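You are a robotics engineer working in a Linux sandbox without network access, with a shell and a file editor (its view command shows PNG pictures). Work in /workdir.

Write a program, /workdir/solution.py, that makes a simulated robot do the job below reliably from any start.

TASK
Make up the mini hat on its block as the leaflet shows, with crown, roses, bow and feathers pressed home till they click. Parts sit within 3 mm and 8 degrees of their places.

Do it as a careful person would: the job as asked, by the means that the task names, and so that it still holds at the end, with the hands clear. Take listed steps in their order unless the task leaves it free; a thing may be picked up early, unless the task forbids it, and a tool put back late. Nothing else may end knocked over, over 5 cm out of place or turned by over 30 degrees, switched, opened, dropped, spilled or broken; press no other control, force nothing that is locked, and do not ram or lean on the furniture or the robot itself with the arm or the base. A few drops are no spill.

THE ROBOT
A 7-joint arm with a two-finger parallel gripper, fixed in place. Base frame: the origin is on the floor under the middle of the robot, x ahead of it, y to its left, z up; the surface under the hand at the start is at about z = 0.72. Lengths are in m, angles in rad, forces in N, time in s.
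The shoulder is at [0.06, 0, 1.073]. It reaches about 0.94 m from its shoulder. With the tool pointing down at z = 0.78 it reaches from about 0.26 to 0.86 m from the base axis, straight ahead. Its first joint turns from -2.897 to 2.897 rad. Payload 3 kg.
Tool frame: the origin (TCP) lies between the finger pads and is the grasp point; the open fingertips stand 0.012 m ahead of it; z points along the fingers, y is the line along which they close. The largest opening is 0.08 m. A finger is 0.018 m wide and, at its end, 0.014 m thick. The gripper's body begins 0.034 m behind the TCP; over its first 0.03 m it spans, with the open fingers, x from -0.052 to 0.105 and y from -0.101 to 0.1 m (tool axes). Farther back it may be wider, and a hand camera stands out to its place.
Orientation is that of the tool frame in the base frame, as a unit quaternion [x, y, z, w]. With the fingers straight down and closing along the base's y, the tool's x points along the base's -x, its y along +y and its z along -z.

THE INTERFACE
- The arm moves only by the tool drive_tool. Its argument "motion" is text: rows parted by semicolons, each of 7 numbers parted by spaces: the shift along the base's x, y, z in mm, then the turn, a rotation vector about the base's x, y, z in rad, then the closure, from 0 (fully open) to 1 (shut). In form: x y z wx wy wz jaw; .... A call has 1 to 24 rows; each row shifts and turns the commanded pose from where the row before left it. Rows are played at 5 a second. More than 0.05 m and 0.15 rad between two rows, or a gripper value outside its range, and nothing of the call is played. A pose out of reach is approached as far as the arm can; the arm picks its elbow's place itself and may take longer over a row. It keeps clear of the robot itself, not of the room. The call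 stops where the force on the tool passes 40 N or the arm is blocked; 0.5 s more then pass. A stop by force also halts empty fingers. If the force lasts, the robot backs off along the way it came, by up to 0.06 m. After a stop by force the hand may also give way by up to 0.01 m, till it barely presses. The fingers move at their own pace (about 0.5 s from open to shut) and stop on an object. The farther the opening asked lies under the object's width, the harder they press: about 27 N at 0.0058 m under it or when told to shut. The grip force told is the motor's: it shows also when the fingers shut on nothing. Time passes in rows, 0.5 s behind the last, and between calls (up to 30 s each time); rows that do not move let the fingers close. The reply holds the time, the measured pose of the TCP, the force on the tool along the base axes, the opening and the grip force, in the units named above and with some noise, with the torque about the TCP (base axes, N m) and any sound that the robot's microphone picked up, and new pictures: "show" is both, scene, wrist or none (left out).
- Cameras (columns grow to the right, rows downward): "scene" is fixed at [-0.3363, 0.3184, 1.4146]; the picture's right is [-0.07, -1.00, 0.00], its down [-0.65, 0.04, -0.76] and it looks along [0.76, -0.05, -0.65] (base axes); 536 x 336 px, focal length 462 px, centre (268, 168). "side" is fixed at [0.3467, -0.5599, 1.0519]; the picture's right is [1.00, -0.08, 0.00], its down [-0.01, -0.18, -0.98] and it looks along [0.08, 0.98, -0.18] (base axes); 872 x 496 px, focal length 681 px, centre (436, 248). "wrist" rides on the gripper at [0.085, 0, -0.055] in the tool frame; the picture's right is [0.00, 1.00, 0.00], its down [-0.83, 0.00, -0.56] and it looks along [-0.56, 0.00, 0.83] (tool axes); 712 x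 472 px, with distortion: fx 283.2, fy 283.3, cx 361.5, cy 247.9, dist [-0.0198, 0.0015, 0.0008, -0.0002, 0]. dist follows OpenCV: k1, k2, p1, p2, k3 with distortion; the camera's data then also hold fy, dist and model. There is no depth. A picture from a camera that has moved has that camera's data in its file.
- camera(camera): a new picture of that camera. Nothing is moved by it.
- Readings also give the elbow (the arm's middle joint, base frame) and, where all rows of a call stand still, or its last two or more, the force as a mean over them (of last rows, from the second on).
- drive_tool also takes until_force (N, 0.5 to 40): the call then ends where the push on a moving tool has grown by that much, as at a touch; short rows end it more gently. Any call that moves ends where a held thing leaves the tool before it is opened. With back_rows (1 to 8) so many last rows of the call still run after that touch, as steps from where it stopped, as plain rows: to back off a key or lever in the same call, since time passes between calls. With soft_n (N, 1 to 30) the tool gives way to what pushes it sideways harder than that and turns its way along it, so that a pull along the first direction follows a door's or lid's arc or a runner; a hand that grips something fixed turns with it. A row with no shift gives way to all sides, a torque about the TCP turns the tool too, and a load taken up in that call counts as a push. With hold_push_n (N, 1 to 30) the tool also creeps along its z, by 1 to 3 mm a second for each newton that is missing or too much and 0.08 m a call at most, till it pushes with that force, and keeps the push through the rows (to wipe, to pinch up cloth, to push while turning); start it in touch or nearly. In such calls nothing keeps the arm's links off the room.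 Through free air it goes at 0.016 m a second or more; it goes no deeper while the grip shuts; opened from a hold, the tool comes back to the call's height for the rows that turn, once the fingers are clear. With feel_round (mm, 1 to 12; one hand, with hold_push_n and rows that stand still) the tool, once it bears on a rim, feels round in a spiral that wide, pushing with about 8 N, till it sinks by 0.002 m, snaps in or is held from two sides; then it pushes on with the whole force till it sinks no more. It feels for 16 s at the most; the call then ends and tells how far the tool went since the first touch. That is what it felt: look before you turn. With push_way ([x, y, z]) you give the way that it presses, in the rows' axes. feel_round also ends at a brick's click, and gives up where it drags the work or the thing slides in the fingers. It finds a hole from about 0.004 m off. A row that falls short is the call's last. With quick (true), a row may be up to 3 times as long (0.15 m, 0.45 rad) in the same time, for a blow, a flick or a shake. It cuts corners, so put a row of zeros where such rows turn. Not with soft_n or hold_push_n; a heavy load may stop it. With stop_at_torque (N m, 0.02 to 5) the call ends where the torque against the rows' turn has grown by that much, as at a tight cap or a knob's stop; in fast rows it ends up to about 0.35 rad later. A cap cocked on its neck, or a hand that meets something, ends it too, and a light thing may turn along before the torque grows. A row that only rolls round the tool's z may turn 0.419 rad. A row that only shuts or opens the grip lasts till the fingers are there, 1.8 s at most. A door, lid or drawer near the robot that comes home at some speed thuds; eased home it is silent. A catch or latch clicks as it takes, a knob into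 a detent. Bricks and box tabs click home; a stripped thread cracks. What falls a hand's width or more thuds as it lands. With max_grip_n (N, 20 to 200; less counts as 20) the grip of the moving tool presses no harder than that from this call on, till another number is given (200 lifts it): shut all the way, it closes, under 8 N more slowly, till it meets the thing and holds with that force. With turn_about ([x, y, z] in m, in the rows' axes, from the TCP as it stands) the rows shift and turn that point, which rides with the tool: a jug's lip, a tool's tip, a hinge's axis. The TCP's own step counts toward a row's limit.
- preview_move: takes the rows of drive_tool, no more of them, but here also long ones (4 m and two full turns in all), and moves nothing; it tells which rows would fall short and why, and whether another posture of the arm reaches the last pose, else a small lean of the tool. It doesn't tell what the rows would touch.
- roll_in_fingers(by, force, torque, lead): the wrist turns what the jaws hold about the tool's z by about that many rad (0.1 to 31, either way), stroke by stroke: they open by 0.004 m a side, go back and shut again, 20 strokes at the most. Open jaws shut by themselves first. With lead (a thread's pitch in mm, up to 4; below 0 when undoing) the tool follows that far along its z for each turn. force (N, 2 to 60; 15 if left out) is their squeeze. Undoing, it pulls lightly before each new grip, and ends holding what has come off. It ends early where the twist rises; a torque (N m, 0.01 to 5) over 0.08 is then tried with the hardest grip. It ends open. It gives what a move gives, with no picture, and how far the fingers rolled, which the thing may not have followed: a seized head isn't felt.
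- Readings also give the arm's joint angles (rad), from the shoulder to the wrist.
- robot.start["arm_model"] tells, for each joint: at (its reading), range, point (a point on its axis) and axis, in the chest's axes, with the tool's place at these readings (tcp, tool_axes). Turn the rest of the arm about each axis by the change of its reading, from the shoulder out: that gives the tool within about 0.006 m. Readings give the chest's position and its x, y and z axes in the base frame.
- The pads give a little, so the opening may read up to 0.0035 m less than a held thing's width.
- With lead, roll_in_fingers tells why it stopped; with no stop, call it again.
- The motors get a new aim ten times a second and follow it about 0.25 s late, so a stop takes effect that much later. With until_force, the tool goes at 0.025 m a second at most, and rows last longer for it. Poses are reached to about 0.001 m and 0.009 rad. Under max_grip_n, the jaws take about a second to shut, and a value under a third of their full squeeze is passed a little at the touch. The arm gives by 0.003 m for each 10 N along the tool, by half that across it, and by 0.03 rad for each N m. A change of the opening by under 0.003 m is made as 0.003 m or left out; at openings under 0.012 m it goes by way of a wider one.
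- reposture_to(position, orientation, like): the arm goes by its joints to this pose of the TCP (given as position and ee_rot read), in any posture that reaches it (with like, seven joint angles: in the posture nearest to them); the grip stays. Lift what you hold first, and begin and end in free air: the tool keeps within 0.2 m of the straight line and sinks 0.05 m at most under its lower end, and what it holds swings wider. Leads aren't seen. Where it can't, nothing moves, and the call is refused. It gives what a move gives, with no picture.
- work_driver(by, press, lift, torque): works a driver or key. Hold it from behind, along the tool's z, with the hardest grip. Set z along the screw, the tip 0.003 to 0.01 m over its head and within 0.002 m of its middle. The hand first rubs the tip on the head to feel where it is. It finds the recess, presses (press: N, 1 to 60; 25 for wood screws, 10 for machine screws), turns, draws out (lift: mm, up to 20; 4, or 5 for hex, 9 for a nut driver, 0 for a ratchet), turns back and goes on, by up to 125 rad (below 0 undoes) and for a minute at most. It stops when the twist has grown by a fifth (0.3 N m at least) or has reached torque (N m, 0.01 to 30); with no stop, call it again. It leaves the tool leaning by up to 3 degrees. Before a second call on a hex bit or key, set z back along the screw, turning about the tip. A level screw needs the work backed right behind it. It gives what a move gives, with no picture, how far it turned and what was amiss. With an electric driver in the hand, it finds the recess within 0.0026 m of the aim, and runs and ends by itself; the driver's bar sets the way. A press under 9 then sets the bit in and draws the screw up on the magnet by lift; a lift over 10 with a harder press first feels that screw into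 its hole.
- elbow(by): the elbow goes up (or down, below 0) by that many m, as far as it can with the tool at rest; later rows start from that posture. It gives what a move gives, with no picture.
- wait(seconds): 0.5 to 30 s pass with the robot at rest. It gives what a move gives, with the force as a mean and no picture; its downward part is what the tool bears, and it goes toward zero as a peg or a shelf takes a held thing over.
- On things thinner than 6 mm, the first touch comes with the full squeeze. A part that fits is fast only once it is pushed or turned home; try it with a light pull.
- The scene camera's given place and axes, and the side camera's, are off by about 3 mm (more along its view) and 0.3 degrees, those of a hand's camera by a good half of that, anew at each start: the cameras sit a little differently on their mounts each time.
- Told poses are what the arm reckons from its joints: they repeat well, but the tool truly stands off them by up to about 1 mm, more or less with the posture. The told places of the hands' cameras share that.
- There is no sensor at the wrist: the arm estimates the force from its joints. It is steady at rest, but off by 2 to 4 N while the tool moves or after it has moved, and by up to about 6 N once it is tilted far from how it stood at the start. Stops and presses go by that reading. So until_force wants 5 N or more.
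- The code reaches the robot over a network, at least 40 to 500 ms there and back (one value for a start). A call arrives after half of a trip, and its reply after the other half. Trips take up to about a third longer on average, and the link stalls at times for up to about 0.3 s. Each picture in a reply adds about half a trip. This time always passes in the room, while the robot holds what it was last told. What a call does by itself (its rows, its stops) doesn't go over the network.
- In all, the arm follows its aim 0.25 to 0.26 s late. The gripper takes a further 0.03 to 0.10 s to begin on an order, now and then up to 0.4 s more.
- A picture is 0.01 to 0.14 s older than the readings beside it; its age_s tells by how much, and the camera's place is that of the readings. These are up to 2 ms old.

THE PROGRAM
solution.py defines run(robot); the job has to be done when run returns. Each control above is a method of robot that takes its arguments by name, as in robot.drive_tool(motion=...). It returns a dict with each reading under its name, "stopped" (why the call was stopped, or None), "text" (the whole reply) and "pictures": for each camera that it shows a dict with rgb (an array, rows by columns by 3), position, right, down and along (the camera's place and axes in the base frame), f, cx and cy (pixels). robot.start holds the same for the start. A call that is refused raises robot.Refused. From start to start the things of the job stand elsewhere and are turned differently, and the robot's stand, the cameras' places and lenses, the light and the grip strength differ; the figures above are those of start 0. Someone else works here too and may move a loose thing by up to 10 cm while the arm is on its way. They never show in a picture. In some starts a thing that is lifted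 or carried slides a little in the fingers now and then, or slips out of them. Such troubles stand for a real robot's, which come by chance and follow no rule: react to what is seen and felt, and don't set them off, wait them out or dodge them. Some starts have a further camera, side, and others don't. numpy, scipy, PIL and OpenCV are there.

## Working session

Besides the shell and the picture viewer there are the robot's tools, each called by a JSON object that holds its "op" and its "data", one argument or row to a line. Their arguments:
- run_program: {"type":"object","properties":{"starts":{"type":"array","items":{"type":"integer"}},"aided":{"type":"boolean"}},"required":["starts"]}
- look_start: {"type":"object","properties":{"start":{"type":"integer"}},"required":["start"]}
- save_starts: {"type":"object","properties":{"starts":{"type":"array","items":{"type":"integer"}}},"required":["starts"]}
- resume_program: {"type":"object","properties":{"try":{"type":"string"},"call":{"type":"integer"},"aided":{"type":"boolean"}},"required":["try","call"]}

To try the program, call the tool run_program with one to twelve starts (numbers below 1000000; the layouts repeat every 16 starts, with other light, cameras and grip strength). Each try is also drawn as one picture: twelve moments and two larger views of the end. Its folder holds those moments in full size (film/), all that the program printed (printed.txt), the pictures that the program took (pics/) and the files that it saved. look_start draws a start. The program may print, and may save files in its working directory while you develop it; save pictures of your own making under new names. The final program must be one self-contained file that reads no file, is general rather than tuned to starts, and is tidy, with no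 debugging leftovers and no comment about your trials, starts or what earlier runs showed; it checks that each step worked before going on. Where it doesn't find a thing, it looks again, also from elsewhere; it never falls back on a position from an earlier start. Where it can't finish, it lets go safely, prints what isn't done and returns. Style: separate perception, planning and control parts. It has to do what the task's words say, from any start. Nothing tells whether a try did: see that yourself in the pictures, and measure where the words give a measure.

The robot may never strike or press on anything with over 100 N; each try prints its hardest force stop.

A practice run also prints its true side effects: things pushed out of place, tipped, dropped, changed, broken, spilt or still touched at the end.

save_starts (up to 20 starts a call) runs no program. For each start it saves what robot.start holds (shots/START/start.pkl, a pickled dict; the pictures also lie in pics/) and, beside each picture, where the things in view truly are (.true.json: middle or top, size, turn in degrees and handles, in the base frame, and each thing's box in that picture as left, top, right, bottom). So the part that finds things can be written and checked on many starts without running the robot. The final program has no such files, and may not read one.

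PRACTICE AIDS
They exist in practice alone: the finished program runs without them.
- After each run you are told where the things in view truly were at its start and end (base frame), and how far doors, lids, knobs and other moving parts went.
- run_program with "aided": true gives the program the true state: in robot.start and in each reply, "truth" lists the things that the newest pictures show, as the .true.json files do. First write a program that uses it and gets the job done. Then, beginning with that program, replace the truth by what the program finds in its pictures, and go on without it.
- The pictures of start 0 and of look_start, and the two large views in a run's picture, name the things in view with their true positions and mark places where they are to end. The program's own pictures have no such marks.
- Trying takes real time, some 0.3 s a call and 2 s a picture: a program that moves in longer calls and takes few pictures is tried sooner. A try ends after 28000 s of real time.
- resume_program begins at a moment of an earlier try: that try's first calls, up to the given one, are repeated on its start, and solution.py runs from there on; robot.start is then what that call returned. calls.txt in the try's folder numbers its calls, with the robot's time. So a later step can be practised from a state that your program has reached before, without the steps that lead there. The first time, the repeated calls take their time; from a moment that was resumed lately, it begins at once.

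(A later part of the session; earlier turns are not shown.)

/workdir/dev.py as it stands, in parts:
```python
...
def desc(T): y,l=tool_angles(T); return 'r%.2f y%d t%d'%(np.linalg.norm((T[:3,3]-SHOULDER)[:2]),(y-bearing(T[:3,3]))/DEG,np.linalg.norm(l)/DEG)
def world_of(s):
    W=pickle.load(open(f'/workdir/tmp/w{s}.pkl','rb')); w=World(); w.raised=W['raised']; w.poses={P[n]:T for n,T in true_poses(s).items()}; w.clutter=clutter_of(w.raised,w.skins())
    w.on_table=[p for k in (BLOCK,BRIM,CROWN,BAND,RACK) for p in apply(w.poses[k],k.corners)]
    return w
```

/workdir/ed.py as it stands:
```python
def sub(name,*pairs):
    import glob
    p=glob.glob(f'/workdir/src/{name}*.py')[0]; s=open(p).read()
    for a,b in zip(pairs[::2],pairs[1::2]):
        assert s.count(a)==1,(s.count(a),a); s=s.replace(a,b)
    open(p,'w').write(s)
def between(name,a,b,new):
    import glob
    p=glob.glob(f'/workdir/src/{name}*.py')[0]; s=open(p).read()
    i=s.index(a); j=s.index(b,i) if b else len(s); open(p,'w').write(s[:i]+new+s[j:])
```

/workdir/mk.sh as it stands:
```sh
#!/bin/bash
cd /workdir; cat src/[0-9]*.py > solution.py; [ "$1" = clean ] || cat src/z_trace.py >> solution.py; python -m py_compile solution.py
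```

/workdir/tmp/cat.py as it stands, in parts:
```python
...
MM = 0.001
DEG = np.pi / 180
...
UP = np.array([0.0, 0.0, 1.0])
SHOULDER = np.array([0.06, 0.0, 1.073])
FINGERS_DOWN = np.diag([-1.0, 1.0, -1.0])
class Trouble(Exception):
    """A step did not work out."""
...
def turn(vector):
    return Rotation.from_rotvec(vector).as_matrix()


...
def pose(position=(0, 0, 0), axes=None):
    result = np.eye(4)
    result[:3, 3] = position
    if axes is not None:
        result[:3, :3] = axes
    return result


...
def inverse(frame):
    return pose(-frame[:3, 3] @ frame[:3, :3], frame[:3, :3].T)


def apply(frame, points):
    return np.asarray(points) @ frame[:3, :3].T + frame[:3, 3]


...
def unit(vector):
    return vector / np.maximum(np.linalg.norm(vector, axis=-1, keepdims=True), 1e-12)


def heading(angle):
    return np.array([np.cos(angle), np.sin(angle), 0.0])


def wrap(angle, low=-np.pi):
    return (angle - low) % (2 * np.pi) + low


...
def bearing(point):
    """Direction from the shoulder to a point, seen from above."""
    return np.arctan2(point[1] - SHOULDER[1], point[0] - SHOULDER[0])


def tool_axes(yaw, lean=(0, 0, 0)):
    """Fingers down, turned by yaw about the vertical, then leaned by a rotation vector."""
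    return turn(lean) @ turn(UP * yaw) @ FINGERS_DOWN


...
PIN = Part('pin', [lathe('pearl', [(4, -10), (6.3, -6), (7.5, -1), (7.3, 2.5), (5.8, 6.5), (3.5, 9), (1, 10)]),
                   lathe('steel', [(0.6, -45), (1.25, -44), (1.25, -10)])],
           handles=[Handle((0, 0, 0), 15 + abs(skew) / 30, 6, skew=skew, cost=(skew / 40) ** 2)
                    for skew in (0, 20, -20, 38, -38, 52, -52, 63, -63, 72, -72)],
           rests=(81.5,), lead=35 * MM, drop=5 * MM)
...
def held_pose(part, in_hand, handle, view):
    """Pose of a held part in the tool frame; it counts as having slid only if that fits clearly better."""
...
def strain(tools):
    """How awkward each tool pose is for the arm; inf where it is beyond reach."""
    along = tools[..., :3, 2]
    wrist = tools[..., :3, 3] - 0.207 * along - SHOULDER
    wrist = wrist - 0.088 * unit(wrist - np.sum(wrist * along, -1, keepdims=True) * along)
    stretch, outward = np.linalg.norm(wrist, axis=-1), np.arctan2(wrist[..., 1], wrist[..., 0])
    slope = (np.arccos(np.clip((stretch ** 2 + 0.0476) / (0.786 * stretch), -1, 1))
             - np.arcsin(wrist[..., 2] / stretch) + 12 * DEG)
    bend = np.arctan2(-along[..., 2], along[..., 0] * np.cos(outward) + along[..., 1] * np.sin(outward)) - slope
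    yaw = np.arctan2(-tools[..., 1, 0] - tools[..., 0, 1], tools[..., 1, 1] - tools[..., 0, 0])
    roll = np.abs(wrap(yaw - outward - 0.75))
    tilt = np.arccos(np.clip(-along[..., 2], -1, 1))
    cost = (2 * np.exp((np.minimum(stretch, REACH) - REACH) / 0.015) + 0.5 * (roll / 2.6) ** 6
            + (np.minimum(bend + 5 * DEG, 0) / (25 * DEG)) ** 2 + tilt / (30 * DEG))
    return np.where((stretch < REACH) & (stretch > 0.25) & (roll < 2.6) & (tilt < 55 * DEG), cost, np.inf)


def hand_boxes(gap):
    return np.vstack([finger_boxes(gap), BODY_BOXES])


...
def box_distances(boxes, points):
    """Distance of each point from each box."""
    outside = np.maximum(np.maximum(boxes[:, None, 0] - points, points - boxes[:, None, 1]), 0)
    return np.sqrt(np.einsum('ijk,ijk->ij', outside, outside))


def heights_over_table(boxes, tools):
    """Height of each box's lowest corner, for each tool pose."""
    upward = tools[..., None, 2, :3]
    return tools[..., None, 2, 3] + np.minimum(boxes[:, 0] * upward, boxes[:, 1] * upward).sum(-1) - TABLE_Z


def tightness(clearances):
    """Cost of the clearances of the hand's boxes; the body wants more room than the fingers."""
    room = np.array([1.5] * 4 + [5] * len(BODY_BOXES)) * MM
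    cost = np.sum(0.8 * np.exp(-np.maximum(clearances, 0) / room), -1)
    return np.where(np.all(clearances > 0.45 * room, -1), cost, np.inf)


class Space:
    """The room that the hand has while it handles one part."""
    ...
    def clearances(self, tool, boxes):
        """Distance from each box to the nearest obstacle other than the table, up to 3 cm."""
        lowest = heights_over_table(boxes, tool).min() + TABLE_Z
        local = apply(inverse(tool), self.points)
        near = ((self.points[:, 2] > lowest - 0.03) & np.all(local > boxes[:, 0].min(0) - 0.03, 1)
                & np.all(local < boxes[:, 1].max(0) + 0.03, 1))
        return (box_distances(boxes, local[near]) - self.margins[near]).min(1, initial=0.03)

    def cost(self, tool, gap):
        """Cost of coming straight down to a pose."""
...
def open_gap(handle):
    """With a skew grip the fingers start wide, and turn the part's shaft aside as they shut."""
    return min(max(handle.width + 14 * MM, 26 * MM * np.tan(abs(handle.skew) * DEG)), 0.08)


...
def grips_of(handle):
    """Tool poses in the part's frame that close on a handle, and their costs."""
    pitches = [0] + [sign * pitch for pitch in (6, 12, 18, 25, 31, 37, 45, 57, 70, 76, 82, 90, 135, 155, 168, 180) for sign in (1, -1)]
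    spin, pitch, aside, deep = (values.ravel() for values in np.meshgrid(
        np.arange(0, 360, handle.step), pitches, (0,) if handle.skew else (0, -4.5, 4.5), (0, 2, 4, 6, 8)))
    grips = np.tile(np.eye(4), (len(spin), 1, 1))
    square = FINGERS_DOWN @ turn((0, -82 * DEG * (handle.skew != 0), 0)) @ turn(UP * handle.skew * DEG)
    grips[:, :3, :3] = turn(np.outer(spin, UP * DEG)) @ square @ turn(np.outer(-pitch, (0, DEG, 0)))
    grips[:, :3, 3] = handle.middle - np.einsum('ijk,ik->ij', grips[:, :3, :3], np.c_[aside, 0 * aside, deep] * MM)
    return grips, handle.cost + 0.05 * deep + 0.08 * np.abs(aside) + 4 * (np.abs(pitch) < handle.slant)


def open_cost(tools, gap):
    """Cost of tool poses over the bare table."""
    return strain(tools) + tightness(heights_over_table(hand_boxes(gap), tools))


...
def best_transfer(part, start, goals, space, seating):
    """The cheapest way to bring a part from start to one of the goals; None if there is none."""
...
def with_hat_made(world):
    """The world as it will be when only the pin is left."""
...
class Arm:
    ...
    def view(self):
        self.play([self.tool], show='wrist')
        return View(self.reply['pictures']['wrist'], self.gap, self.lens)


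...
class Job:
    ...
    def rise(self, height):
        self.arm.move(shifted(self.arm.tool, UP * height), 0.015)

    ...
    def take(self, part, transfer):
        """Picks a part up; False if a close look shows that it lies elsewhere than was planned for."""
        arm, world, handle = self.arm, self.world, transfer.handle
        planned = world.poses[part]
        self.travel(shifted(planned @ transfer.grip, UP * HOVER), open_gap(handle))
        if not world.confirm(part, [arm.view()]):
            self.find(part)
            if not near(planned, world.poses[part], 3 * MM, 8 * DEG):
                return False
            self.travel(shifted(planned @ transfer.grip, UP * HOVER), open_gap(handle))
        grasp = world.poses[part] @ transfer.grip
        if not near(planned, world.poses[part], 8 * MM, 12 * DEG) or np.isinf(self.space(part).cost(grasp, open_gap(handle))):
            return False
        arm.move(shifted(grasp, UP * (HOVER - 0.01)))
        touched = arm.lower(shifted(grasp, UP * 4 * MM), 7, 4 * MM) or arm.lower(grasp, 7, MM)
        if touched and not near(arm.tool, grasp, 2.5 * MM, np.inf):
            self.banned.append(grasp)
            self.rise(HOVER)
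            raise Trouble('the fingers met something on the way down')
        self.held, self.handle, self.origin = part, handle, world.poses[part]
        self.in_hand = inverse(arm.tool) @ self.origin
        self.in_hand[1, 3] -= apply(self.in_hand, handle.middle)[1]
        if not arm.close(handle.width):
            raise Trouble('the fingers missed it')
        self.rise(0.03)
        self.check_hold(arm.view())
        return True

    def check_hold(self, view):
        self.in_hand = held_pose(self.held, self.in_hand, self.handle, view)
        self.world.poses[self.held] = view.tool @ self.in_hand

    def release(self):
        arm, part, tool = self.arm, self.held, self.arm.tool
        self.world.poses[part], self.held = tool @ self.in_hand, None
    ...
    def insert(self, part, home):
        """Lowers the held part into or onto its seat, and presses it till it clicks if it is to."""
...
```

View /workdir/tmp/a.png

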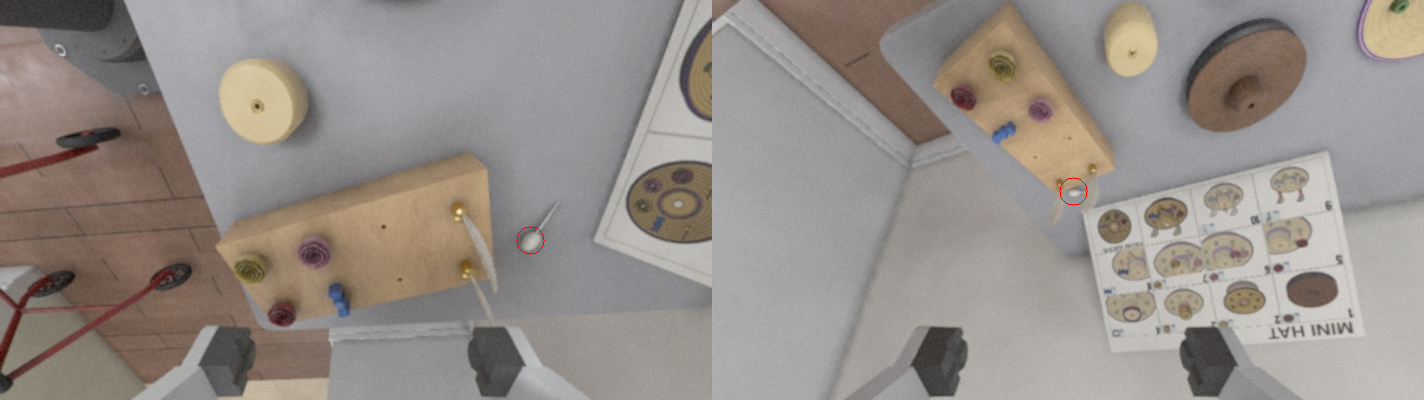

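```bash
cd /workdir && cat > tmp/p9.py <<'E'
import sys; sys.path.insert(0,'.')
from dev import *
from scipy.optimize import differential_evolution
def parts(tools):
    along = tools[..., :3, 2]
    wrist = tools[..., :3, 3] - 0.207 * along - SHOULDER
    wrist = wrist - 0.088 * unit(wrist - np.sum(wrist * along, -1, keepdims=True) * along)
    stretch, outward = np.linalg.norm(wrist, axis=-1), np.arctan2(wrist[..., 1], wrist[..., 0])
    yaw = np.arctan2(-tools[..., 1, 0] - tools[..., 0, 1], tools[..., 1, 1] - tools[..., 0, 0])
    return stretch, wrap(yaw - outward - 0.75)
s=9
w=with_hat_made(world_of(s)); sp=Space(w,PIN); T=w.poses[PIN]; c=T[:3,3]
k=np.linalg.norm(sp.points-c,axis=1)<.3; sp.points=sp.points[k]; sp.margins=sp.margins[k]; own=apply(T,PIN.skin)
out=bearing(c)
for yaws in ((-1.2,0),(0,1.2),(1.9,3.14),(3.14,3.7),(-2.2,-1.2)):
  for maxskew in (72,90):
    def mk(x):
        A=tool_axes(out+x[0],heading(out-np.pi/2)*x[1]+heading(out)*x[2]); return pose(c-A@(x[3:6]*MM),A),min(.08,max(.029,.026*np.tan(np.arcsin(min(.95,abs(A[:,1]@T[:3,2]))))))
    def f(x,show=False):
        tool,gap=mk(x); B=hand_boxes(gap); st,roll=parts(tool)
        sk=np.arcsin(abs(tool[:3,1]@T[:3,2]))/DEG
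        pen=max(st-.718,0)*2000+max(abs(roll)-2.72,0)*100+max(sk-maxskew,0)
        cl0=sp.clearances(tool,B); ht=heights_over_table(B,tool); cl=np.minimum(cl0,ht)
        ins=(box_distances(B,apply(inverse(tool),sp.points))==0).sum() if cl0.min()<=0 else 0
        if show: print(desc(tool),'lean %.0f %.0f skew %.0f st %.3f roll %.2f gap %.0f'%(x[1]/DEG,x[2]/DEG,sk,st,roll,gap*1000),x[3:].round(1),(cl0*1000).round(1),(ht*1000).round(1)[:5])
        return -(cl*1000+np.array([2]*4+[0]*5)).min()+ins*.01+pen
    r=differential_evolution(f,[yaws,(0,1.),(-.6,.6),(-6,6),(-.01,.01),(0,9)],maxiter=40,popsize=12,seed=1,polish=False,tol=0); f(r.x,True)
E
python tmp/p9.py; cat src/t_pin5.py; cat src/t_hand.py
```

```text
r0.84 y-39 t20 lean 17 -12 skew 53 st 0.718 roll -1.48 gap 34 [ 5.9 -0.   8.8] [28.5 25.3 17.1  2.2  0.  10.2 30.   0.  30. ] [ 3.4 22.1  1.6 19.9 38.4]
r0.84 y-36 t20 lean 17 -11 skew 56 st 0.718 roll -1.43 gap 39 [5.9 0.  8.9] [27.1 24.2 15.7  1.2  0.  10.5 30.   0.  30. ] [ 3.3 21.9  2.3 20.8 40.3]
r0.84 y47 t16 lean 16 4 skew 40 st 0.718 roll 0.10 gap 29 [ 5.3 -0.   8.8] [30.  24.8 30.  30.   0.   7.  30.   0.  30. ] [-2.  15.4  5.4 24.8 27.8]
r0.84 y46 t31 lean 19 25 skew 38 st 0.718 roll 0.14 gap 29 [5.6 0.  9. ] [30.  15.3 30.  30.   0.  10.8 30.   0.  30. ] [ 3.3 20.   0.6 16.6 29.3]
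r0.84 y159 t19 lean 17 -10 skew 72 st 0.718 roll 2.00 gap 79 [-5.6 -0.   9. ] [18.   8.8 19.3 12.8  1.7 15.6  2.1 30.  30. ] [ 5.1 24.  -0.2 17.9 36.7]
r0.84 y177 t15 lean 16 -1 skew 82 st 0.718 roll 2.35 gap 79 [-2.1 -0.   8.9] [29.3 21.2 30.  30.   8.4 22.7  4.  17.  30. ] [ 2.2 21.5  2.  21.3 43.3]
r0.84 y193 t15 lean 15 4 skew 72 st 0.718 roll 2.63 gap 78 [-0.6  0.   9. ] [30.  30.  30.  30.  13.8 22.4  3.7 14.8 30. ] [ 1.7 21.1  1.7 21.1 43.2]
r0.84 y181 t15 lean 16 0 skew 80 st 0.718 roll 2.42 gap 79 [-2.1  0.   9. ] [30.  24.2 30.  30.  10.4 22.7  4.  15.6 30. ] [ 2.2 21.5  2.1 21.5 43.5]
r0.84 y-115 t20 lean 16 13 skew 24 st 0.718 roll -2.72 gap 29 [-5.7 -0.   8.9] [30.  30.  27.3 11.4  0.   4.2  0.3 30.  30. ] [ 5.3 24.1 -1.8 15.1 26.3]
r0.84 y-115 t20 lean 16 13 skew 24 st 0.718 roll -2.72 gap 29 [-5.7 -0.   8.9] [30.  30.  27.3 11.4  0.   4.2  0.3 30.  30. ] [ 5.3 24.1 -1.8 15.1 26.3]

def run(robot):
    d=Dev(robot); lens=Lens(CAMERA_MOUNT.copy(),np.array([0.02527358055114746, 0.0032527732849121083])); lens.mount[:3,3]=[0.0868990780203497, 0.000613987620722709, -0.058071106281343605]
    def look(n):
        d.pic(n); return View(d.S[-1][1],d.last['finger_gap'],lens)
    v=look('a')
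    c=fit(CROWN,upright([.4573,-.0178,.7515]),[v],spread(1,1,0.1),[(BAND,upright([.4573,-.0178,.7525]))]).pose
    h=pose([-.0040,0,.0092],turn([0,np.pi+39*DEG,0]))
    f=fit(PIN,v.tool@h,[v],spread(.5,.3,.5,5,1,5),[],v.tool[:3,:3],np.zeros(3)); H=inverse(v.tool)@f.pose
    d.say('crown',c[:3,3]*1000,'tip',apply(H,[0,0,-.045])*1000)
    d.truth('pin','crown')
    G=d.tool@H; axis=turn(swing(G[:3,2],UP))@G[:3,:3]
    wk=unit(d.tool[:3,0]*[1,1,0]); side=np.cross(UP,wk)
    for a,b in [(0,0),(1,0),(-1,0),(2,0),(-2,0),(0,1),(0,-1),(0,2),(0,-2),(3,0),(-3,0),(0,0)]:
        T=pose(c[:3,3]+UP*(.046+.045+.003)+(wk*a+side*b)*MM,axis)@inverse(H)
        d.go(T,hold=2,tag='to'); 
        d.by([0,0,-.009],step=.0015,until_force=5,tag='down')
        d.say('TRY',a,b,'depth',round((T[2,3]-d.tool[2,3])*1000-3,1),bool(d.last['stopped']))
        d.pic('d%d%d'%(a,b)); d.truth('pin')
        d.go(T,step=.004,tag='up')
    d.by([0,0,-.045],step=.002,until_force=6,tag='home'); d.pic('home'); d.truth('pin')
    d.grip(.025); d.by(-d.tool[:3,2]*.04); d.by([0,0,.05]); d.pic('end'); d.truth('pin','crown')
def run(robot):
    d=Dev(robot); S=[]
    c=robot.start['pictures']['side']['position']
    p=np.array([.38,-.22,.99]); a=np.arctan2(*(p-c)[1::-1])-np.pi/2
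    d.go(pose([.42,-.1,1.03],tool_axes(a)))
    for yaw,z,gap in ((a,.99,.08),(a+np.pi/2,.99,.08),(a+np.pi/2,.99,.02),(a-np.pi/2+.3,.99,.02),(a+np.pi/4,1.12,.02)):
        d.jaw=1-gap/.08; d.go(pose([*p[:2],z],tool_axes(yaw)),hold=3)
        S.append((robot.camera(camera='side')['pictures']['side'],d.tool,gap))
    pickle.dump(S,open('hand.pkl','wb'))
```

```bash
cd /workdir && python - <<'E'
from ed import *
sub('50','(roll < 2.6)','(roll < 2.7)',
'''    return strain(tools) + tightness(heights_over_table(hand_boxes(gap), tools))''',
'''    return strain(tools) + tightness(heights_over_table(hand_boxes(gap), tools) + 0.7 * MM)''',
'(6, 12, 18, 25, 31,','(6, 12, 15, 18, 25, 31,')
sub('10','63, -63, 72, -72)','63, -63, 72, -72, 79, -79)')
E
cat > tmp/p10.py <<'E'
import sys; sys.path.insert(0,'.')
from dev import *
for s in map(int,sys.argv[1].split(',')):
    w=with_hat_made(world_of(s)); sp=Space(w,PIN); st=w.poses[PIN]; t=time.time()
    pl=best_transfer(PIN,st,[(st,0)],sp,False)
    if pl:
        tool=st@pl.grip; B=hand_boxes(open_gap(pl.handle))
        print(s,'c%.1f'%pl.cost,'skew',pl.handle.skew,desc(tool),(apply(inverse(pl.grip),pl.handle.middle)*1000).round(),(sp.clearances(tool,B)*1000).round(1),(heights_over_table(B,tool)*1000).round(1)[:5],'%.1fs'%(time.time()-t))
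    else: print(s,None)
E
python tmp/p10.py 9,3,13,5,8
```

```text
9 None
3 c1.5 skew 20 r0.63 y-4 t0 [-0. -0.  8.] [23.3 21.5 30.  30.  14.7 21.   8.7 11.7 18.1] [ 3.  23.5  3.  23.5 49.5] 0.5s
13 c5.0 skew 52 r0.78 y41 t0 [0. 0. 8.] [10.9  7.2 21.2 20.3  5.5 30.  30.  19.5 30. ] [ 3.  23.5  3.  23.5 49.5] 0.8s
5 c2.4 skew 38 r0.43 y43 t5 [-0. -0.  8.] [30.  28.6 30.  30.  20.9 25.8 21.6 30.  12.4] [ 2.3 22.6  2.  22.2 46.8] 0.6s
8 c1.3 skew 0 r0.41 y-46 t0 [-0.  0.  8.] [30.  30.  30.  30.   5.5 30.  30.  30.  30. ] [ 3.  23.5  3.  23.5 49.5] 0.6s
```

```bash
cd /workdir && cat > tmp/p11.py <<'E'
import sys; sys.path.insert(0,'.')
from dev import *
w=with_hat_made(world_of(9)); sp=Space(w,PIN); st=w.poses[PIN]
def parts(tools):
    along = tools[..., :3, 2]
    wrist = tools[..., :3, 3] - 0.207 * along - SHOULDER
    wrist = wrist - 0.088 * unit(wrist - np.sum(wrist * along, -1, keepdims=True) * along)
    stretch, outward = np.linalg.norm(wrist, axis=-1), np.arctan2(wrist[..., 1], wrist[..., 0])
    yaw = np.arctan2(-tools[..., 1, 0] - tools[..., 0, 1], tools[..., 1, 1] - tools[..., 0, 0])
    return stretch, wrap(yaw - outward - 0.75)
for h in PIN.handles:
    if abs(h.skew)<70: continue
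    grips,costs=grips_of(h); tools=st@grips; B=hand_boxes(open_gap(h))
    s,r=parts(tools); ht=heights_over_table(B,tools)[:,:4].min(1)
    ok=np.nonzero((s<.722)&(abs(r)<2.72)&(ht>-.0005))[0]
    for i in ok[np.argsort(-ht[ok])][:6]:
        own=box_distances(B,apply(inverse(grips[i]),PIN.skin)).min(1)
        print(h.skew,desc(tools[i]),'st %.3f roll %.2f ht %.1f own %.1f'%(s[i],r[i],ht[i]*1000,own.min()*1000),(sp.clearances(tools[i],B)*1000).round(1),sp.cost(tools[i],open_gap(h)))
E
python tmp/p11.py
```

```text
72 r0.84 y194 t14 st 0.720 roll 2.66 ht 0.7 own 3.8 [30.  30.  30.  30.  14.1 21.7  3.2 13.7 30. ] 0.5357159122442378
72 r0.84 y194 t18 st 0.712 roll 2.66 ht 0.3 own 4.3 [30.  30.  30.  30.  11.6 19.2  0.  19.9 30. ] inf
-72 r0.84 y-21 t14 st 0.721 roll -1.15 ht 0.7 own 3.2 [22.5 15.3 13.9  5.2  0.  18.  30.   0.  30. ] inf
-72 r0.84 y-21 t17 st 0.714 roll -1.15 ht 0.3 own 3.3 [22.7 16.2 13.3  3.1  0.  19.2 30.   0.  30. ] inf
79 r0.84 y187 t14 st 0.719 roll 2.53 ht 0.7 own 2.5 [30.  27.7 30.  30.  11.4 21.7  3.2 13.8 30. ] 0.5686844991970499
79 r0.84 y187 t17 st 0.711 roll 2.53 ht 0.3 own 2.8 [30.  26.1 30.  30.   8.9 19.2  0.  19.9 30. ] inf
-79 r0.84 y-14 t14 st 0.720 roll -1.02 ht 0.7 own 0.0 [25.8 20.3 19.  10.3  0.  21.7 30.   0.  30. ] inf
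-79 r0.84 y7 t16 st 0.715 roll -0.62 ht 0.3 own 2.7 [30.  30.  30.  26.9 10.2 20.4 30.   0.  30. ] inf
-79 r0.84 y-14 t17 st 0.712 roll -1.02 ht 0.3 own 0.0 [25.9 21.1 18.4  8.3  0.  19.2 30.   0.  30. ] inf
```

```bash
cd /workdir && python - <<'E'
from ed import *
sub('50','clearances > 0.45 * room','clearances > 0.3 * room',
'''    pitches = [0] + [sign * pitch for pitch in (6, 12, 15, 18, 25, 31, 37, 45, 57, 70, 76, 82, 90, 135, 155, 168, 180) for sign in (1, -1)]
    spin, pitch, aside, deep = (values.ravel() for values in np.meshgrid(
        np.arange(0, 360, handle.step), pitches, (0,) if handle.skew else (0, -4.5, 4.5), (0, 2, 4, 6, 8)))
''','''    pitches = range(2, 41, 2) if handle.skew else (6, 12, 18, 25, 31, 37, 45, 57, 70, 76, 82, 90, 135, 155, 168, 180)
    spin, pitch, aside, deep = (values.ravel() for values in np.meshgrid(
        np.arange(0, 360, handle.step), [0, *pitches, *-np.array(pitches)], (0,) if handle.skew else (0, -4.5, 4.5),
        (0, 2, 4, 6, 8)))
''')
sub('70','''        self.rise(0.03)
        self.check_hold(arm.view())
        return True
''','''        self.rise(0.03)
        if self.check_hold(arm.view()) > 7 * MM:
            raise Trouble('it has slid in the fingers')
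        return True
''','''    def check_hold(self, view):
        self.in_hand = held_pose(self.held, self.in_hand, self.handle, view)
        self.world.poses[self.held] = view.tool @ self.in_hand
''','''    def check_hold(self, view):
        """Sights the held part; gives how far it has slid."""
        before, self.in_hand = self.in_hand, held_pose(self.held, self.in_hand, self.handle, view)
        self.world.poses[self.held] = view.tool @ self.in_hand
        return np.linalg.norm(apply(self.in_hand - before, self.handle.middle))
''')
E
python tmp/p10.py 9,3,13,5,8,0,1,2,4,6,7,10,11,12,14,15; ./mk.sh
```

```text
9 c12.3 skew 72 r0.84 y194 t15 [ 0. -0.  8.] [30.  30.  30.  30.  13.3 20.9  2.  15.8 30. ] [ 0.6 19.8  0.6 19.8 41.8] 0.4s
3 c1.5 skew 20 r0.63 y-4 t0 [-0. -0.  8.] [23.3 21.5 30.  30.  14.7 21.   8.7 11.7 18.1] [ 3.  23.5  3.  23.5 49.5] 0.7s
13 c4.8 skew 52 r0.78 y41 t2 [0. 0. 8.] [10.5  6.1 21.1 19.2  4.7 30.  30.  15.7 30. ] [ 2.7 23.1  2.7 23.1 48.7] 1.4s
5 c3.5 skew 52 r0.43 y133 t2 [0. 0. 8.] [30.  30.  30.  21.1 18.4 14.  30.  28.7  5.5] [ 2.7 23.1  2.7 23.1 48.7] 1.4s
8 c1.3 skew 0 r0.41 y-46 t0 [-0.  0.  8.] [30.  30.  30.  30.   5.5 30.  30.  30.  30. ] [ 3.  23.5  3.  23.5 49.5] 0.6s
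0 c0.8 skew 0 r0.61 y10 t0 [-0.  0.  8.] [30.  30.  30.  29.9 14.5 21.4 24.4 30.  30. ] [ 3.  23.5  3.  23.5 49.5] 0.3s
1 c0.8 skew 0 r0.43 y-15 t0 [0. 0. 8.] [30.  30.  30.  28.2 17.9 24.8 25.9 30.  30. ] [ 3.  23.5  3.  23.5 49.5] 0.3s
2 c0.7 skew 0 r0.35 y69 t0 [-0.  0.  8.] [30.  30.  30.  30.  20.4 24.2 30.  30.  30. ] [ 3.  23.5  3.  23.5 49.5] 0.5s
4 c1.3 skew 0 r0.51 y3 t0 [-0.  0.  8.] [15.5  4.4 30.  30.   5.5 30.  30.  20.1 30. ] [ 3.  23.5  3.  23.5 49.5] 0.4s
6 c2.6 skew -38 r0.61 y-45 t2 [0. 0. 8.] [30.  30.  30.  30.   4.6 13.1 30.  30.  30. ] [ 2.7 23.1  2.7 23.1 48.7] 1.0s
7 c4.5 skew -63 r0.47 y48 t6 [ 0. -0.  8.] [ 9.5  7.1 30.  30.  15.3 23.1  6.7 30.  30. ] [ 2.  22.3  2.  22.3 47. ] 3.5s
10 c4.9 skew 63 r0.64 y3 t4 [-0. -0.  8.] [27.3 28.5 10.2 11.5  7.1 15.3  7.7 30.  27.7] [ 0.6 20.4  3.6 24.  43.4] 1.9s
11 c3.6 skew -20 r0.73 y163 t6 [-0.  0.  8.] [30.  22.8 18.4 18.   1.9  6.6 13.4 14.1 30. ] [ 2.  22.3  2.  22.3 47. ] 0.8s
12 c2.7 skew 52 r0.67 y-11 t0 [0. 0. 8.] [30.  30.  30.  28.6 15.1 22.5 20.5 30.  30. ] [ 3.  23.5  3.  23.5 49.5] 0.9s
14 c3.6 skew -38 r0.78 y110 t0 [-0.  0.  8.] [10.6  7.5 17.  15.6  5.5 30.  18.5 30.  30. ] [ 3.  23.5  3.  23.5 49.5] 0.8s
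15 c3.6 skew -38 r0.65 y142 t7 [0. 0. 8.] [30.  30.  30.  28.6  5.  12.8 30.   9.5 30. ] [ 1.7 21.8  1.7 21.8 46. ] 0.9s
```

```bash
cd /workdir && python - <<'E'
from ed import *
between('50','def grips_of(','def open_cost(','''def grips_of(handle):
    """Tool poses in the part's frame that close on a handle, and their costs."""
    if handle.skew:
        square = FINGERS_DOWN @ turn((0, -82 * DEG, 0))
        rolls, pitches, asides = (handle.skew, handle.skew + 180), range(2, 41, 2), (0,)
    else:
        square = FINGERS_DOWN
        rolls, pitches, asides = (0,), (6, 12, 18, 25, 31, 37, 45, 57, 70, 76, 82, 90, 135, 155, 168, 180), (0, -4.5, 4.5)
    spin, roll, pitch, aside, deep = (values.ravel() for values in np.meshgrid(
        range(0, 360, handle.step), rolls, [0, *pitches, *-np.array(pitches)], asides, (0, 2, 4, 6, 8)))
    grips = np.tile(np.eye(4), (len(spin), 1, 1))
    grips[:, :3, :3] = (turn(np.outer(spin, UP * DEG)) @ square @ turn(np.outer(roll, UP * DEG))
                        @ turn(np.outer(-pitch, (0, DEG, 0))))
    grips[:, :3, 3] = handle.middle - np.einsum('ijk,ik->ij', grips[:, :3, :3], np.c_[aside, 0 * aside, deep] * MM)
    return grips, handle.cost + 0.05 * deep + 0.08 * np.abs(aside) + 4 * (np.abs(pitch) < handle.slant)


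''')
E
python tmp/p10.py 9,3,13,5,8,6,7,10,11,12,14,15; ./mk.sh
```

```text
9 c12.3 skew 72 r0.84 y194 t15 [ 0. -0.  8.] [30.  30.  30.  30.  13.3 20.9  2.  15.8 30. ] [ 0.6 19.8  0.6 19.8 41.8] 0.5s
3 c1.5 skew 20 r0.63 y-4 t0 [-0. -0.  8.] [23.3 21.5 30.  30.  14.7 21.   8.7 11.7 18.1] [ 3.  23.5  3.  23.5 49.5] 0.6s
13 c4.8 skew 52 r0.78 y41 t2 [0. 0. 8.] [10.5  6.1 21.1 19.2  4.7 30.  30.  15.7 30. ] [ 2.7 23.1  2.7 23.1 48.7] 1.2s
5 c2.3 skew -38 r0.43 y43 t1 [0. 0. 8.] [30.  27.7 30.  30.  18.5 22.3 18.5 30.   7.1] [ 2.7 23.1  2.7 23.1 48.7] 1.3s
8 c1.3 skew 0 r0.41 y-46 t0 [-0.  0.  8.] [30.  30.  30.  30.   5.5 30.  30.  30.  30. ] [ 3.  23.5  3.  23.5 49.5] 0.6s
6 c2.6 skew -38 r0.61 y-45 t2 [0. 0. 8.] [30.  30.  30.  30.   4.6 13.1 30.  30.  30. ] [ 2.7 23.1  2.7 23.1 48.7] 1.2s
7 c4.5 skew -63 r0.47 y48 t6 [ 0. -0.  8.] [ 9.5  7.1 30.  30.  15.3 23.1  6.7 30.  30. ] [ 2.  22.3  2.  22.3 47. ] 3.6s
10 c4.9 skew 63 r0.64 y3 t4 [-0. -0.  8.] [27.3 28.5 10.2 11.5  7.1 15.3  7.7 30.  27.7] [ 0.6 20.4  3.6 24.  43.4] 2.0s
11 c2.2 skew -38 r0.73 y1 t0 [ 0. -0.  8.] [25.9 25.2 30.  30.   7.1 23.9 14.1 19.5 30. ] [ 3.  23.5  3.  23.5 49.5] 1.0s
12 c2.7 skew 52 r0.67 y-11 t0 [0. 0. 8.] [30.  30.  30.  28.6 15.1 22.5 20.5 30.  30. ] [ 3.  23.5  3.  23.5 49.5] 0.9s
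14 c3.6 skew -38 r0.78 y110 t0 [-0.  0.  8.] [10.6  7.5 17.  15.6  5.5 30.  18.5 30.  30. ] [ 3.  23.5  3.  23.5 49.5] 1.3s
15 c3.0 skew -52 r0.65 y-23 t0 [-0. -0.  8.] [30.  30.  30.  30.   9.7 19.6 27.8 11.4 30. ] [ 3.  23.5  3.  23.5 49.5] 2.1s
```

{"op": "run_program", "data": {
  "starts": [57,48,50,55,60,61],
  "aided": true
}}

```text
start 57: the program ran to its end; ended at 588 s after 313 calls; force stops 0; side effects: none; picture: runs/035_start57/film.png
truly, at the start (base frame, m): hat block middle [0.089, 0.654, 0.749], turned -180.0 degrees; straw hat brim middle [-0.103, 0.616, 0.729], turned -28.0 degrees; hat band middle [0.102, 0.529, 0.726], turned 131.0 degrees; pearl hatpin middle [0.337, 0.795, 0.725], turned 66.0 degrees; straw hat crown middle [0.207, 0.559, 0.743], turned 66.0 degrees; hat feather middle [0.297, 0.697, 0.799], turned 13.0 degrees; hat rose middle [0.39, 0.534, 0.769], turned 13.0 degrees; hat rose middle [0.317, 0.579, 0.769], turned 13.0 degrees; hat rose middle [0.331, 0.52, 0.769], turned 13.0 degrees; hat bow middle [0.376, 0.592, 0.768], turned 13.0 degrees; hat feather middle [0.355, 0.711, 0.799], turned 13.0 degrees; trimmings block middle [0.34, 0.615, 0.742], turned 13.0 degrees
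truly, at the end (base frame, m): hat block middle [0.089, 0.654, 0.749], turned -180.0 degrees; straw hat brim middle [0.09, 0.653, 0.757], turned -48.0 degrees; hat band middle [0.091, 0.653, 0.759], turned 172.0 degrees; pearl hatpin middle [0.09, 0.653, 0.79], turned 146.0 degrees; straw hat crown middle [0.09, 0.653, 0.775], turned 152.0 degrees; hat feather middle [0.089, 0.699, 0.798], turned -48.0 degrees; hat rose middle [0.047, 0.682, 0.767], turned -49.0 degrees; hat rose middle [0.041, 0.638, 0.767], turned -49.0 degrees; hat rose middle [0.07, 0.605, 0.767], turned -49.0 degrees; hat bow middle [0.114, 0.607, 0.766], turned -44.0 degrees; hat feather middle [0.146, 0.636, 0.798], turned -48.0 degrees; mini hat leaflet middle [0.144, 0.938, 0.853], turned 3.0 degrees; little balloon middle [-0.31, 0.625, 0.763], turned 0.0 degrees; little balloon middle [-0.31, 0.685, 0.763], turned 0.0 degrees; little balloon middle [-0.31, 0.565, 0.763], turned 0.0 degrees; trimmings block middle [0.339, 0.615, 0.742], turned 13.0 degrees
The hat is made up.

start 48: the program ran to its end; ended at 607 s after 431 calls; force stops 0; side effects: none; picture: runs/035_start48/film.png
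truly, at the start (base frame, m): hat block middle [0.374, 0.213, 0.749], turned -43.0 degrees; straw hat brim middle [0.195, 0.391, 0.729], turned -80.0 degrees; hat band middle [0.275, 0.565, 0.726], turned 63.0 degrees; pearl hatpin middle [0.4, 0.526, 0.725], turned -23.0 degrees; straw hat crown middle [0.53, 0.323, 0.743], turned -170.0 degrees; hat feather middle [0.645, 0.273, 0.799], turned -43.0 degrees; hat rose middle [0.562, 0.104, 0.769], turned -43.0 degrees; hat rose middle [0.559, 0.189, 0.769], turned -43.0 degrees; hat rose middle [0.518, 0.145, 0.769], turned -43.0 degrees; hat bow middle [0.603, 0.149, 0.768], turned -43.0 degrees; hat feather middle [0.689, 0.232, 0.799], turned -43.0 degrees; trimmings block middle [0.601, 0.191, 0.742], turned -43.0 degrees
truly, at the end (base frame, m): hat block middle [0.374, 0.213, 0.749], turned -43.0 degrees; straw hat brim middle [0.374, 0.212, 0.757], turned -101.0 degrees; hat band middle [0.374, 0.212, 0.759], turned 67.0 degrees; pearl hatpin middle [0.363, 0.218, 0.802], turned 62.0 degrees; straw hat crown middle [0.374, 0.212, 0.775], turned 134.0 degrees; hat feather middle [0.41, 0.241, 0.798], turned -100.0 degrees; hat rose middle [0.37, 0.264, 0.767], turned -101.0 degrees; hat rose middle [0.332, 0.243, 0.767], turned -101.0 degrees; hat rose middle [0.323, 0.199, 0.767], turned -101.0 degrees; hat bow middle [0.351, 0.165, 0.766], turned -99.0 degrees; hat feather middle [0.394, 0.158, 0.798], turned -102.0 degrees; trimmings block middle [0.601, 0.191, 0.742], turned -43.0 degrees; mini hat leaflet middle [0.579, 0.537, 0.853], turned -45.0 degrees
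pin: the hand has no way to take it
pin: a pose is out of reach
pin: its tip did not find the hole
pin: its tip did not find the hole
Stopped: a pose is out of reach. Not done:

start 50: the program ran to its end; ended at 593 s after 336 calls; force stops 0; side effects: none; picture: runs/035_start50/film.png
truly, at the start (base frame, m): hat block middle [0.316, 0.468, 0.749], turned -165.0 degrees; straw hat brim middle [0.046, 0.618, 0.729], turned -139.0 degrees; hat band middle [0.122, 0.494, 0.726], turned 72.0 degrees; pearl hatpin middle [0.229, 0.315, 0.725], turned 39.0 degrees; straw hat crown middle [0.185, 0.388, 0.743], turned 73.0 degrees; hat feather middle [0.499, 0.42, 0.799], turned -50.0 degrees; hat rose middle [0.395, 0.263, 0.769], turned -50.0 degrees; hat rose middle [0.402, 0.348, 0.769], turned -50.0 degrees; hat rose middle [0.356, 0.309, 0.769], turned -50.0 degrees; hat bow middle [0.441, 0.302, 0.768], turned -50.0 degrees; hat feather middle [0.537, 0.374, 0.799], turned -50.0 degrees; trimmings block middle [0.444, 0.344, 0.742], turned -50.0 degrees; mini hat leaflet middle [0.478, 0.653, 0.853], turned -45.0 degrees
truly, at the end (base frame, m): hat block middle [0.316, 0.468, 0.749], turned -165.0 degrees; straw hat brim middle [0.317, 0.467, 0.757], turned -75.0 degrees; hat band middle [0.317, 0.467, 0.759], turned 56.0 degrees; pearl hatpin middle [0.316, 0.467, 0.79], turned 107.0 degrees; straw hat crown middle [0.317, 0.467, 0.775], turned 72.0 degrees; hat feather middle [0.337, 0.509, 0.798], turned -75.0 degrees; hat rose middle [0.291, 0.512, 0.767], turned -75.0 degrees; hat rose middle [0.266, 0.476, 0.767], turned -75.0 degrees; hat rose middle [0.277, 0.434, 0.767], turned -75.0 degrees; hat bow middle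 [0.316, 0.415, 0.766], turned -75.0 degrees; hat feather middle [0.358, 0.426, 0.798], turned -75.0 degrees; mini hat leaflet middle [0.478, 0.653, 0.853], turned -45.0 degrees; trimmings block middle [0.445, 0.344, 0.742], turned -50.0 degrees
The hat is made up.

start 55: the program ran to its end; ended at 817 s after 478 calls; force stops 0; side effects: none; picture: runs/035_start55/film.png
truly, at the start (base frame, m): hat block middle [0.377, 0.398, 0.749], turned 132.0 degrees; straw hat brim middle [0.218, 0.556, 0.729], turned 54.0 degrees; hat band middle [0.387, 0.744, 0.726], turned -93.0 degrees; pearl hatpin middle [0.407, 0.293, 0.725], turned 115.0 degrees; straw hat crown middle [0.489, 0.537, 0.743], turned -49.0 degrees; hat feather middle [0.604, 0.332, 0.799], turned -24.0 degrees; hat rose middle [0.58, 0.146, 0.769], turned -24.0 degrees; hat rose middle [0.55, 0.225, 0.769], turned -24.0 degrees; hat rose middle [0.525, 0.17, 0.769], turned -24.0 degrees; hat bow middle [0.605, 0.201, 0.768], turned -24.0 degrees; hat feather middle [0.659, 0.308, 0.799], turned -24.0 degrees; trimmings block middle [0.589, 0.24, 0.742], turned -24.0 degrees
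truly, at the end (base frame, m): hat block middle [0.376, 0.394, 0.749], turned 133.0 degrees; straw hat brim middle [0.376, 0.394, 0.757], turned 8.0 degrees; hat band middle [0.376, 0.393, 0.759], turned -149.0 degrees; pearl hatpin middle [0.376, 0.395, 0.79], turned -126.0 degrees; straw hat crown middle [0.376, 0.394, 0.775], turned 6.0 degrees; hat feather middle [0.421, 0.431, 0.798], turned 8.0 degrees; hat rose middle [0.329, 0.374, 0.767], turned 9.0 degrees; hat rose middle [0.362, 0.345, 0.767], turned 28.0 degrees; hat rose middle [0.405, 0.351, 0.767], turned 9.0 degrees; hat bow middle [0.428, 0.389, 0.766], turned 9.0 degrees; hat feather middle [0.337, 0.419, 0.798], turned 9.0 degrees; trimmings block middle [0.589, 0.24, 0.742], turned -24.0 degrees; mini hat leaflet middle [0.647, 0.603, 0.853], turned -43.0 degrees
pin: the hat has been moved
The hat is made up.

start 60: the program ran to its end; ended at 653 s after 411 calls; force stops 0; side effects: none; picture: runs/035_start60/film.png
truly, at the start (base frame, m): hat block middle [0.468, 0.465, 0.749], turned -92.0 degrees; straw hat brim middle [0.556, 0.719, 0.729], turned -7.0 degrees; hat band middle [0.635, 0.473, 0.726], turned -19.0 degrees; pearl hatpin middle [0.64, 0.316, 0.725], turned 160.0 degrees; straw hat crown middle [0.375, 0.61, 0.743], turned 63.0 degrees; hat feather middle [0.573, 0.2, 0.799], turned -108.0 degrees; hat rose middle [0.385, 0.204, 0.769], turned -108.0 degrees; hat rose middle [0.461, 0.243, 0.769], turned -108.0 degrees; hat rose middle [0.403, 0.262, 0.769], turned -108.0 degrees; hat bow middle [0.442, 0.186, 0.768], turned -108.0 degrees; hat feather middle [0.555, 0.143, 0.799], turned -108.0 degrees
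truly, at the end (base frame, m): hat block middle [0.467, 0.463, 0.749], turned -92.0 degrees; straw hat brim middle [0.466, 0.463, 0.757], turned 4.0 degrees; hat band middle [0.465, 0.463, 0.759], turned -32.0 degrees; pearl hatpin middle [0.467, 0.463, 0.79], turned -145.0 degrees; straw hat crown middle [0.466, 0.463, 0.775], turned -51.0 degrees; hat feather middle [0.514, 0.496, 0.798], turned 5.0 degrees; hat rose middle [0.417, 0.446, 0.767], turned 4.0 degrees; hat rose middle [0.448, 0.414, 0.767], turned 3.0 degrees; hat rose middle [0.492, 0.418, 0.767], turned -1.0 degrees; hat bow middle [0.517, 0.453, 0.766], turned -177.0 degrees; hat feather middle [0.429, 0.49, 0.798], turned 4.0 degrees; trimmings block middle [0.478, 0.226, 0.742], turned -114.0 degrees; mini hat leaflet middle [0.793, 0.377, 0.853], turned -92.0 degrees
brim: the hat has been moved
The hat is made up.

start 61: the program ran to its end; ended at 506 s after 303 calls; force stops 0; side effects: none; picture: runs/035_start61/film.png
truly, at the start (base frame, m): hat block middle [0.529, 0.336, 0.749], turned 113.0 degrees; straw hat brim middle [0.273, 0.527, 0.729], turned 136.0 degrees; hat band middle [0.393, 0.62, 0.726], turned -99.0 degrees; pearl hatpin middle [0.799, 0.259, 0.725], turned -156.0 degrees; straw hat crown middle [0.646, 0.394, 0.743], turned 141.0 degrees; hat feather middle [0.709, 0.276, 0.799], turned -39.0 degrees; hat rose middle [0.637, 0.104, 0.769], turned -39.0 degrees; hat rose middle [0.628, 0.188, 0.769], turned -39.0 degrees; hat rose middle [0.59, 0.141, 0.769], turned -39.0 degrees; hat bow middle [0.674, 0.15, 0.768], turned -39.0 degrees; hat feather middle [0.756, 0.239, 0.799], turned -39.0 degrees; trimmings block middle [0.67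, 0.192, 0.742], turned -39.0 degrees
truly, at the end (base frame, m): hat block middle [0.529, 0.336, 0.749], turned 113.0 degrees; straw hat brim middle [0.528, 0.336, 0.757], turned -9.0 degrees; hat band middle [0.528, 0.337, 0.759], turned -168.0 degrees; pearl hatpin middle [0.528, 0.335, 0.79], turned -156.0 degrees; straw hat crown middle [0.528, 0.336, 0.775], turned -33.0 degrees; hat feather middle [0.497, 0.371, 0.798], turned -8.0 degrees; hat rose middle [0.476, 0.33, 0.767], turned -8.0 degrees; hat rose middle [0.499, 0.292, 0.767], turned -8.0 degrees; hat rose middle [0.542, 0.286, 0.767], turned -9.0 degrees; hat bow middle [0.575, 0.315, 0.766], turned 171.0 degrees; hat feather middle [0.581, 0.358, 0.798], turned -9.0 degrees; trimmings block middle [0.67, 0.192, 0.742], turned -39.0 degrees; mini hat leaflet middle [0.685, 0.572, 0.853], turned -45.0 degrees
The hat is made up.
```

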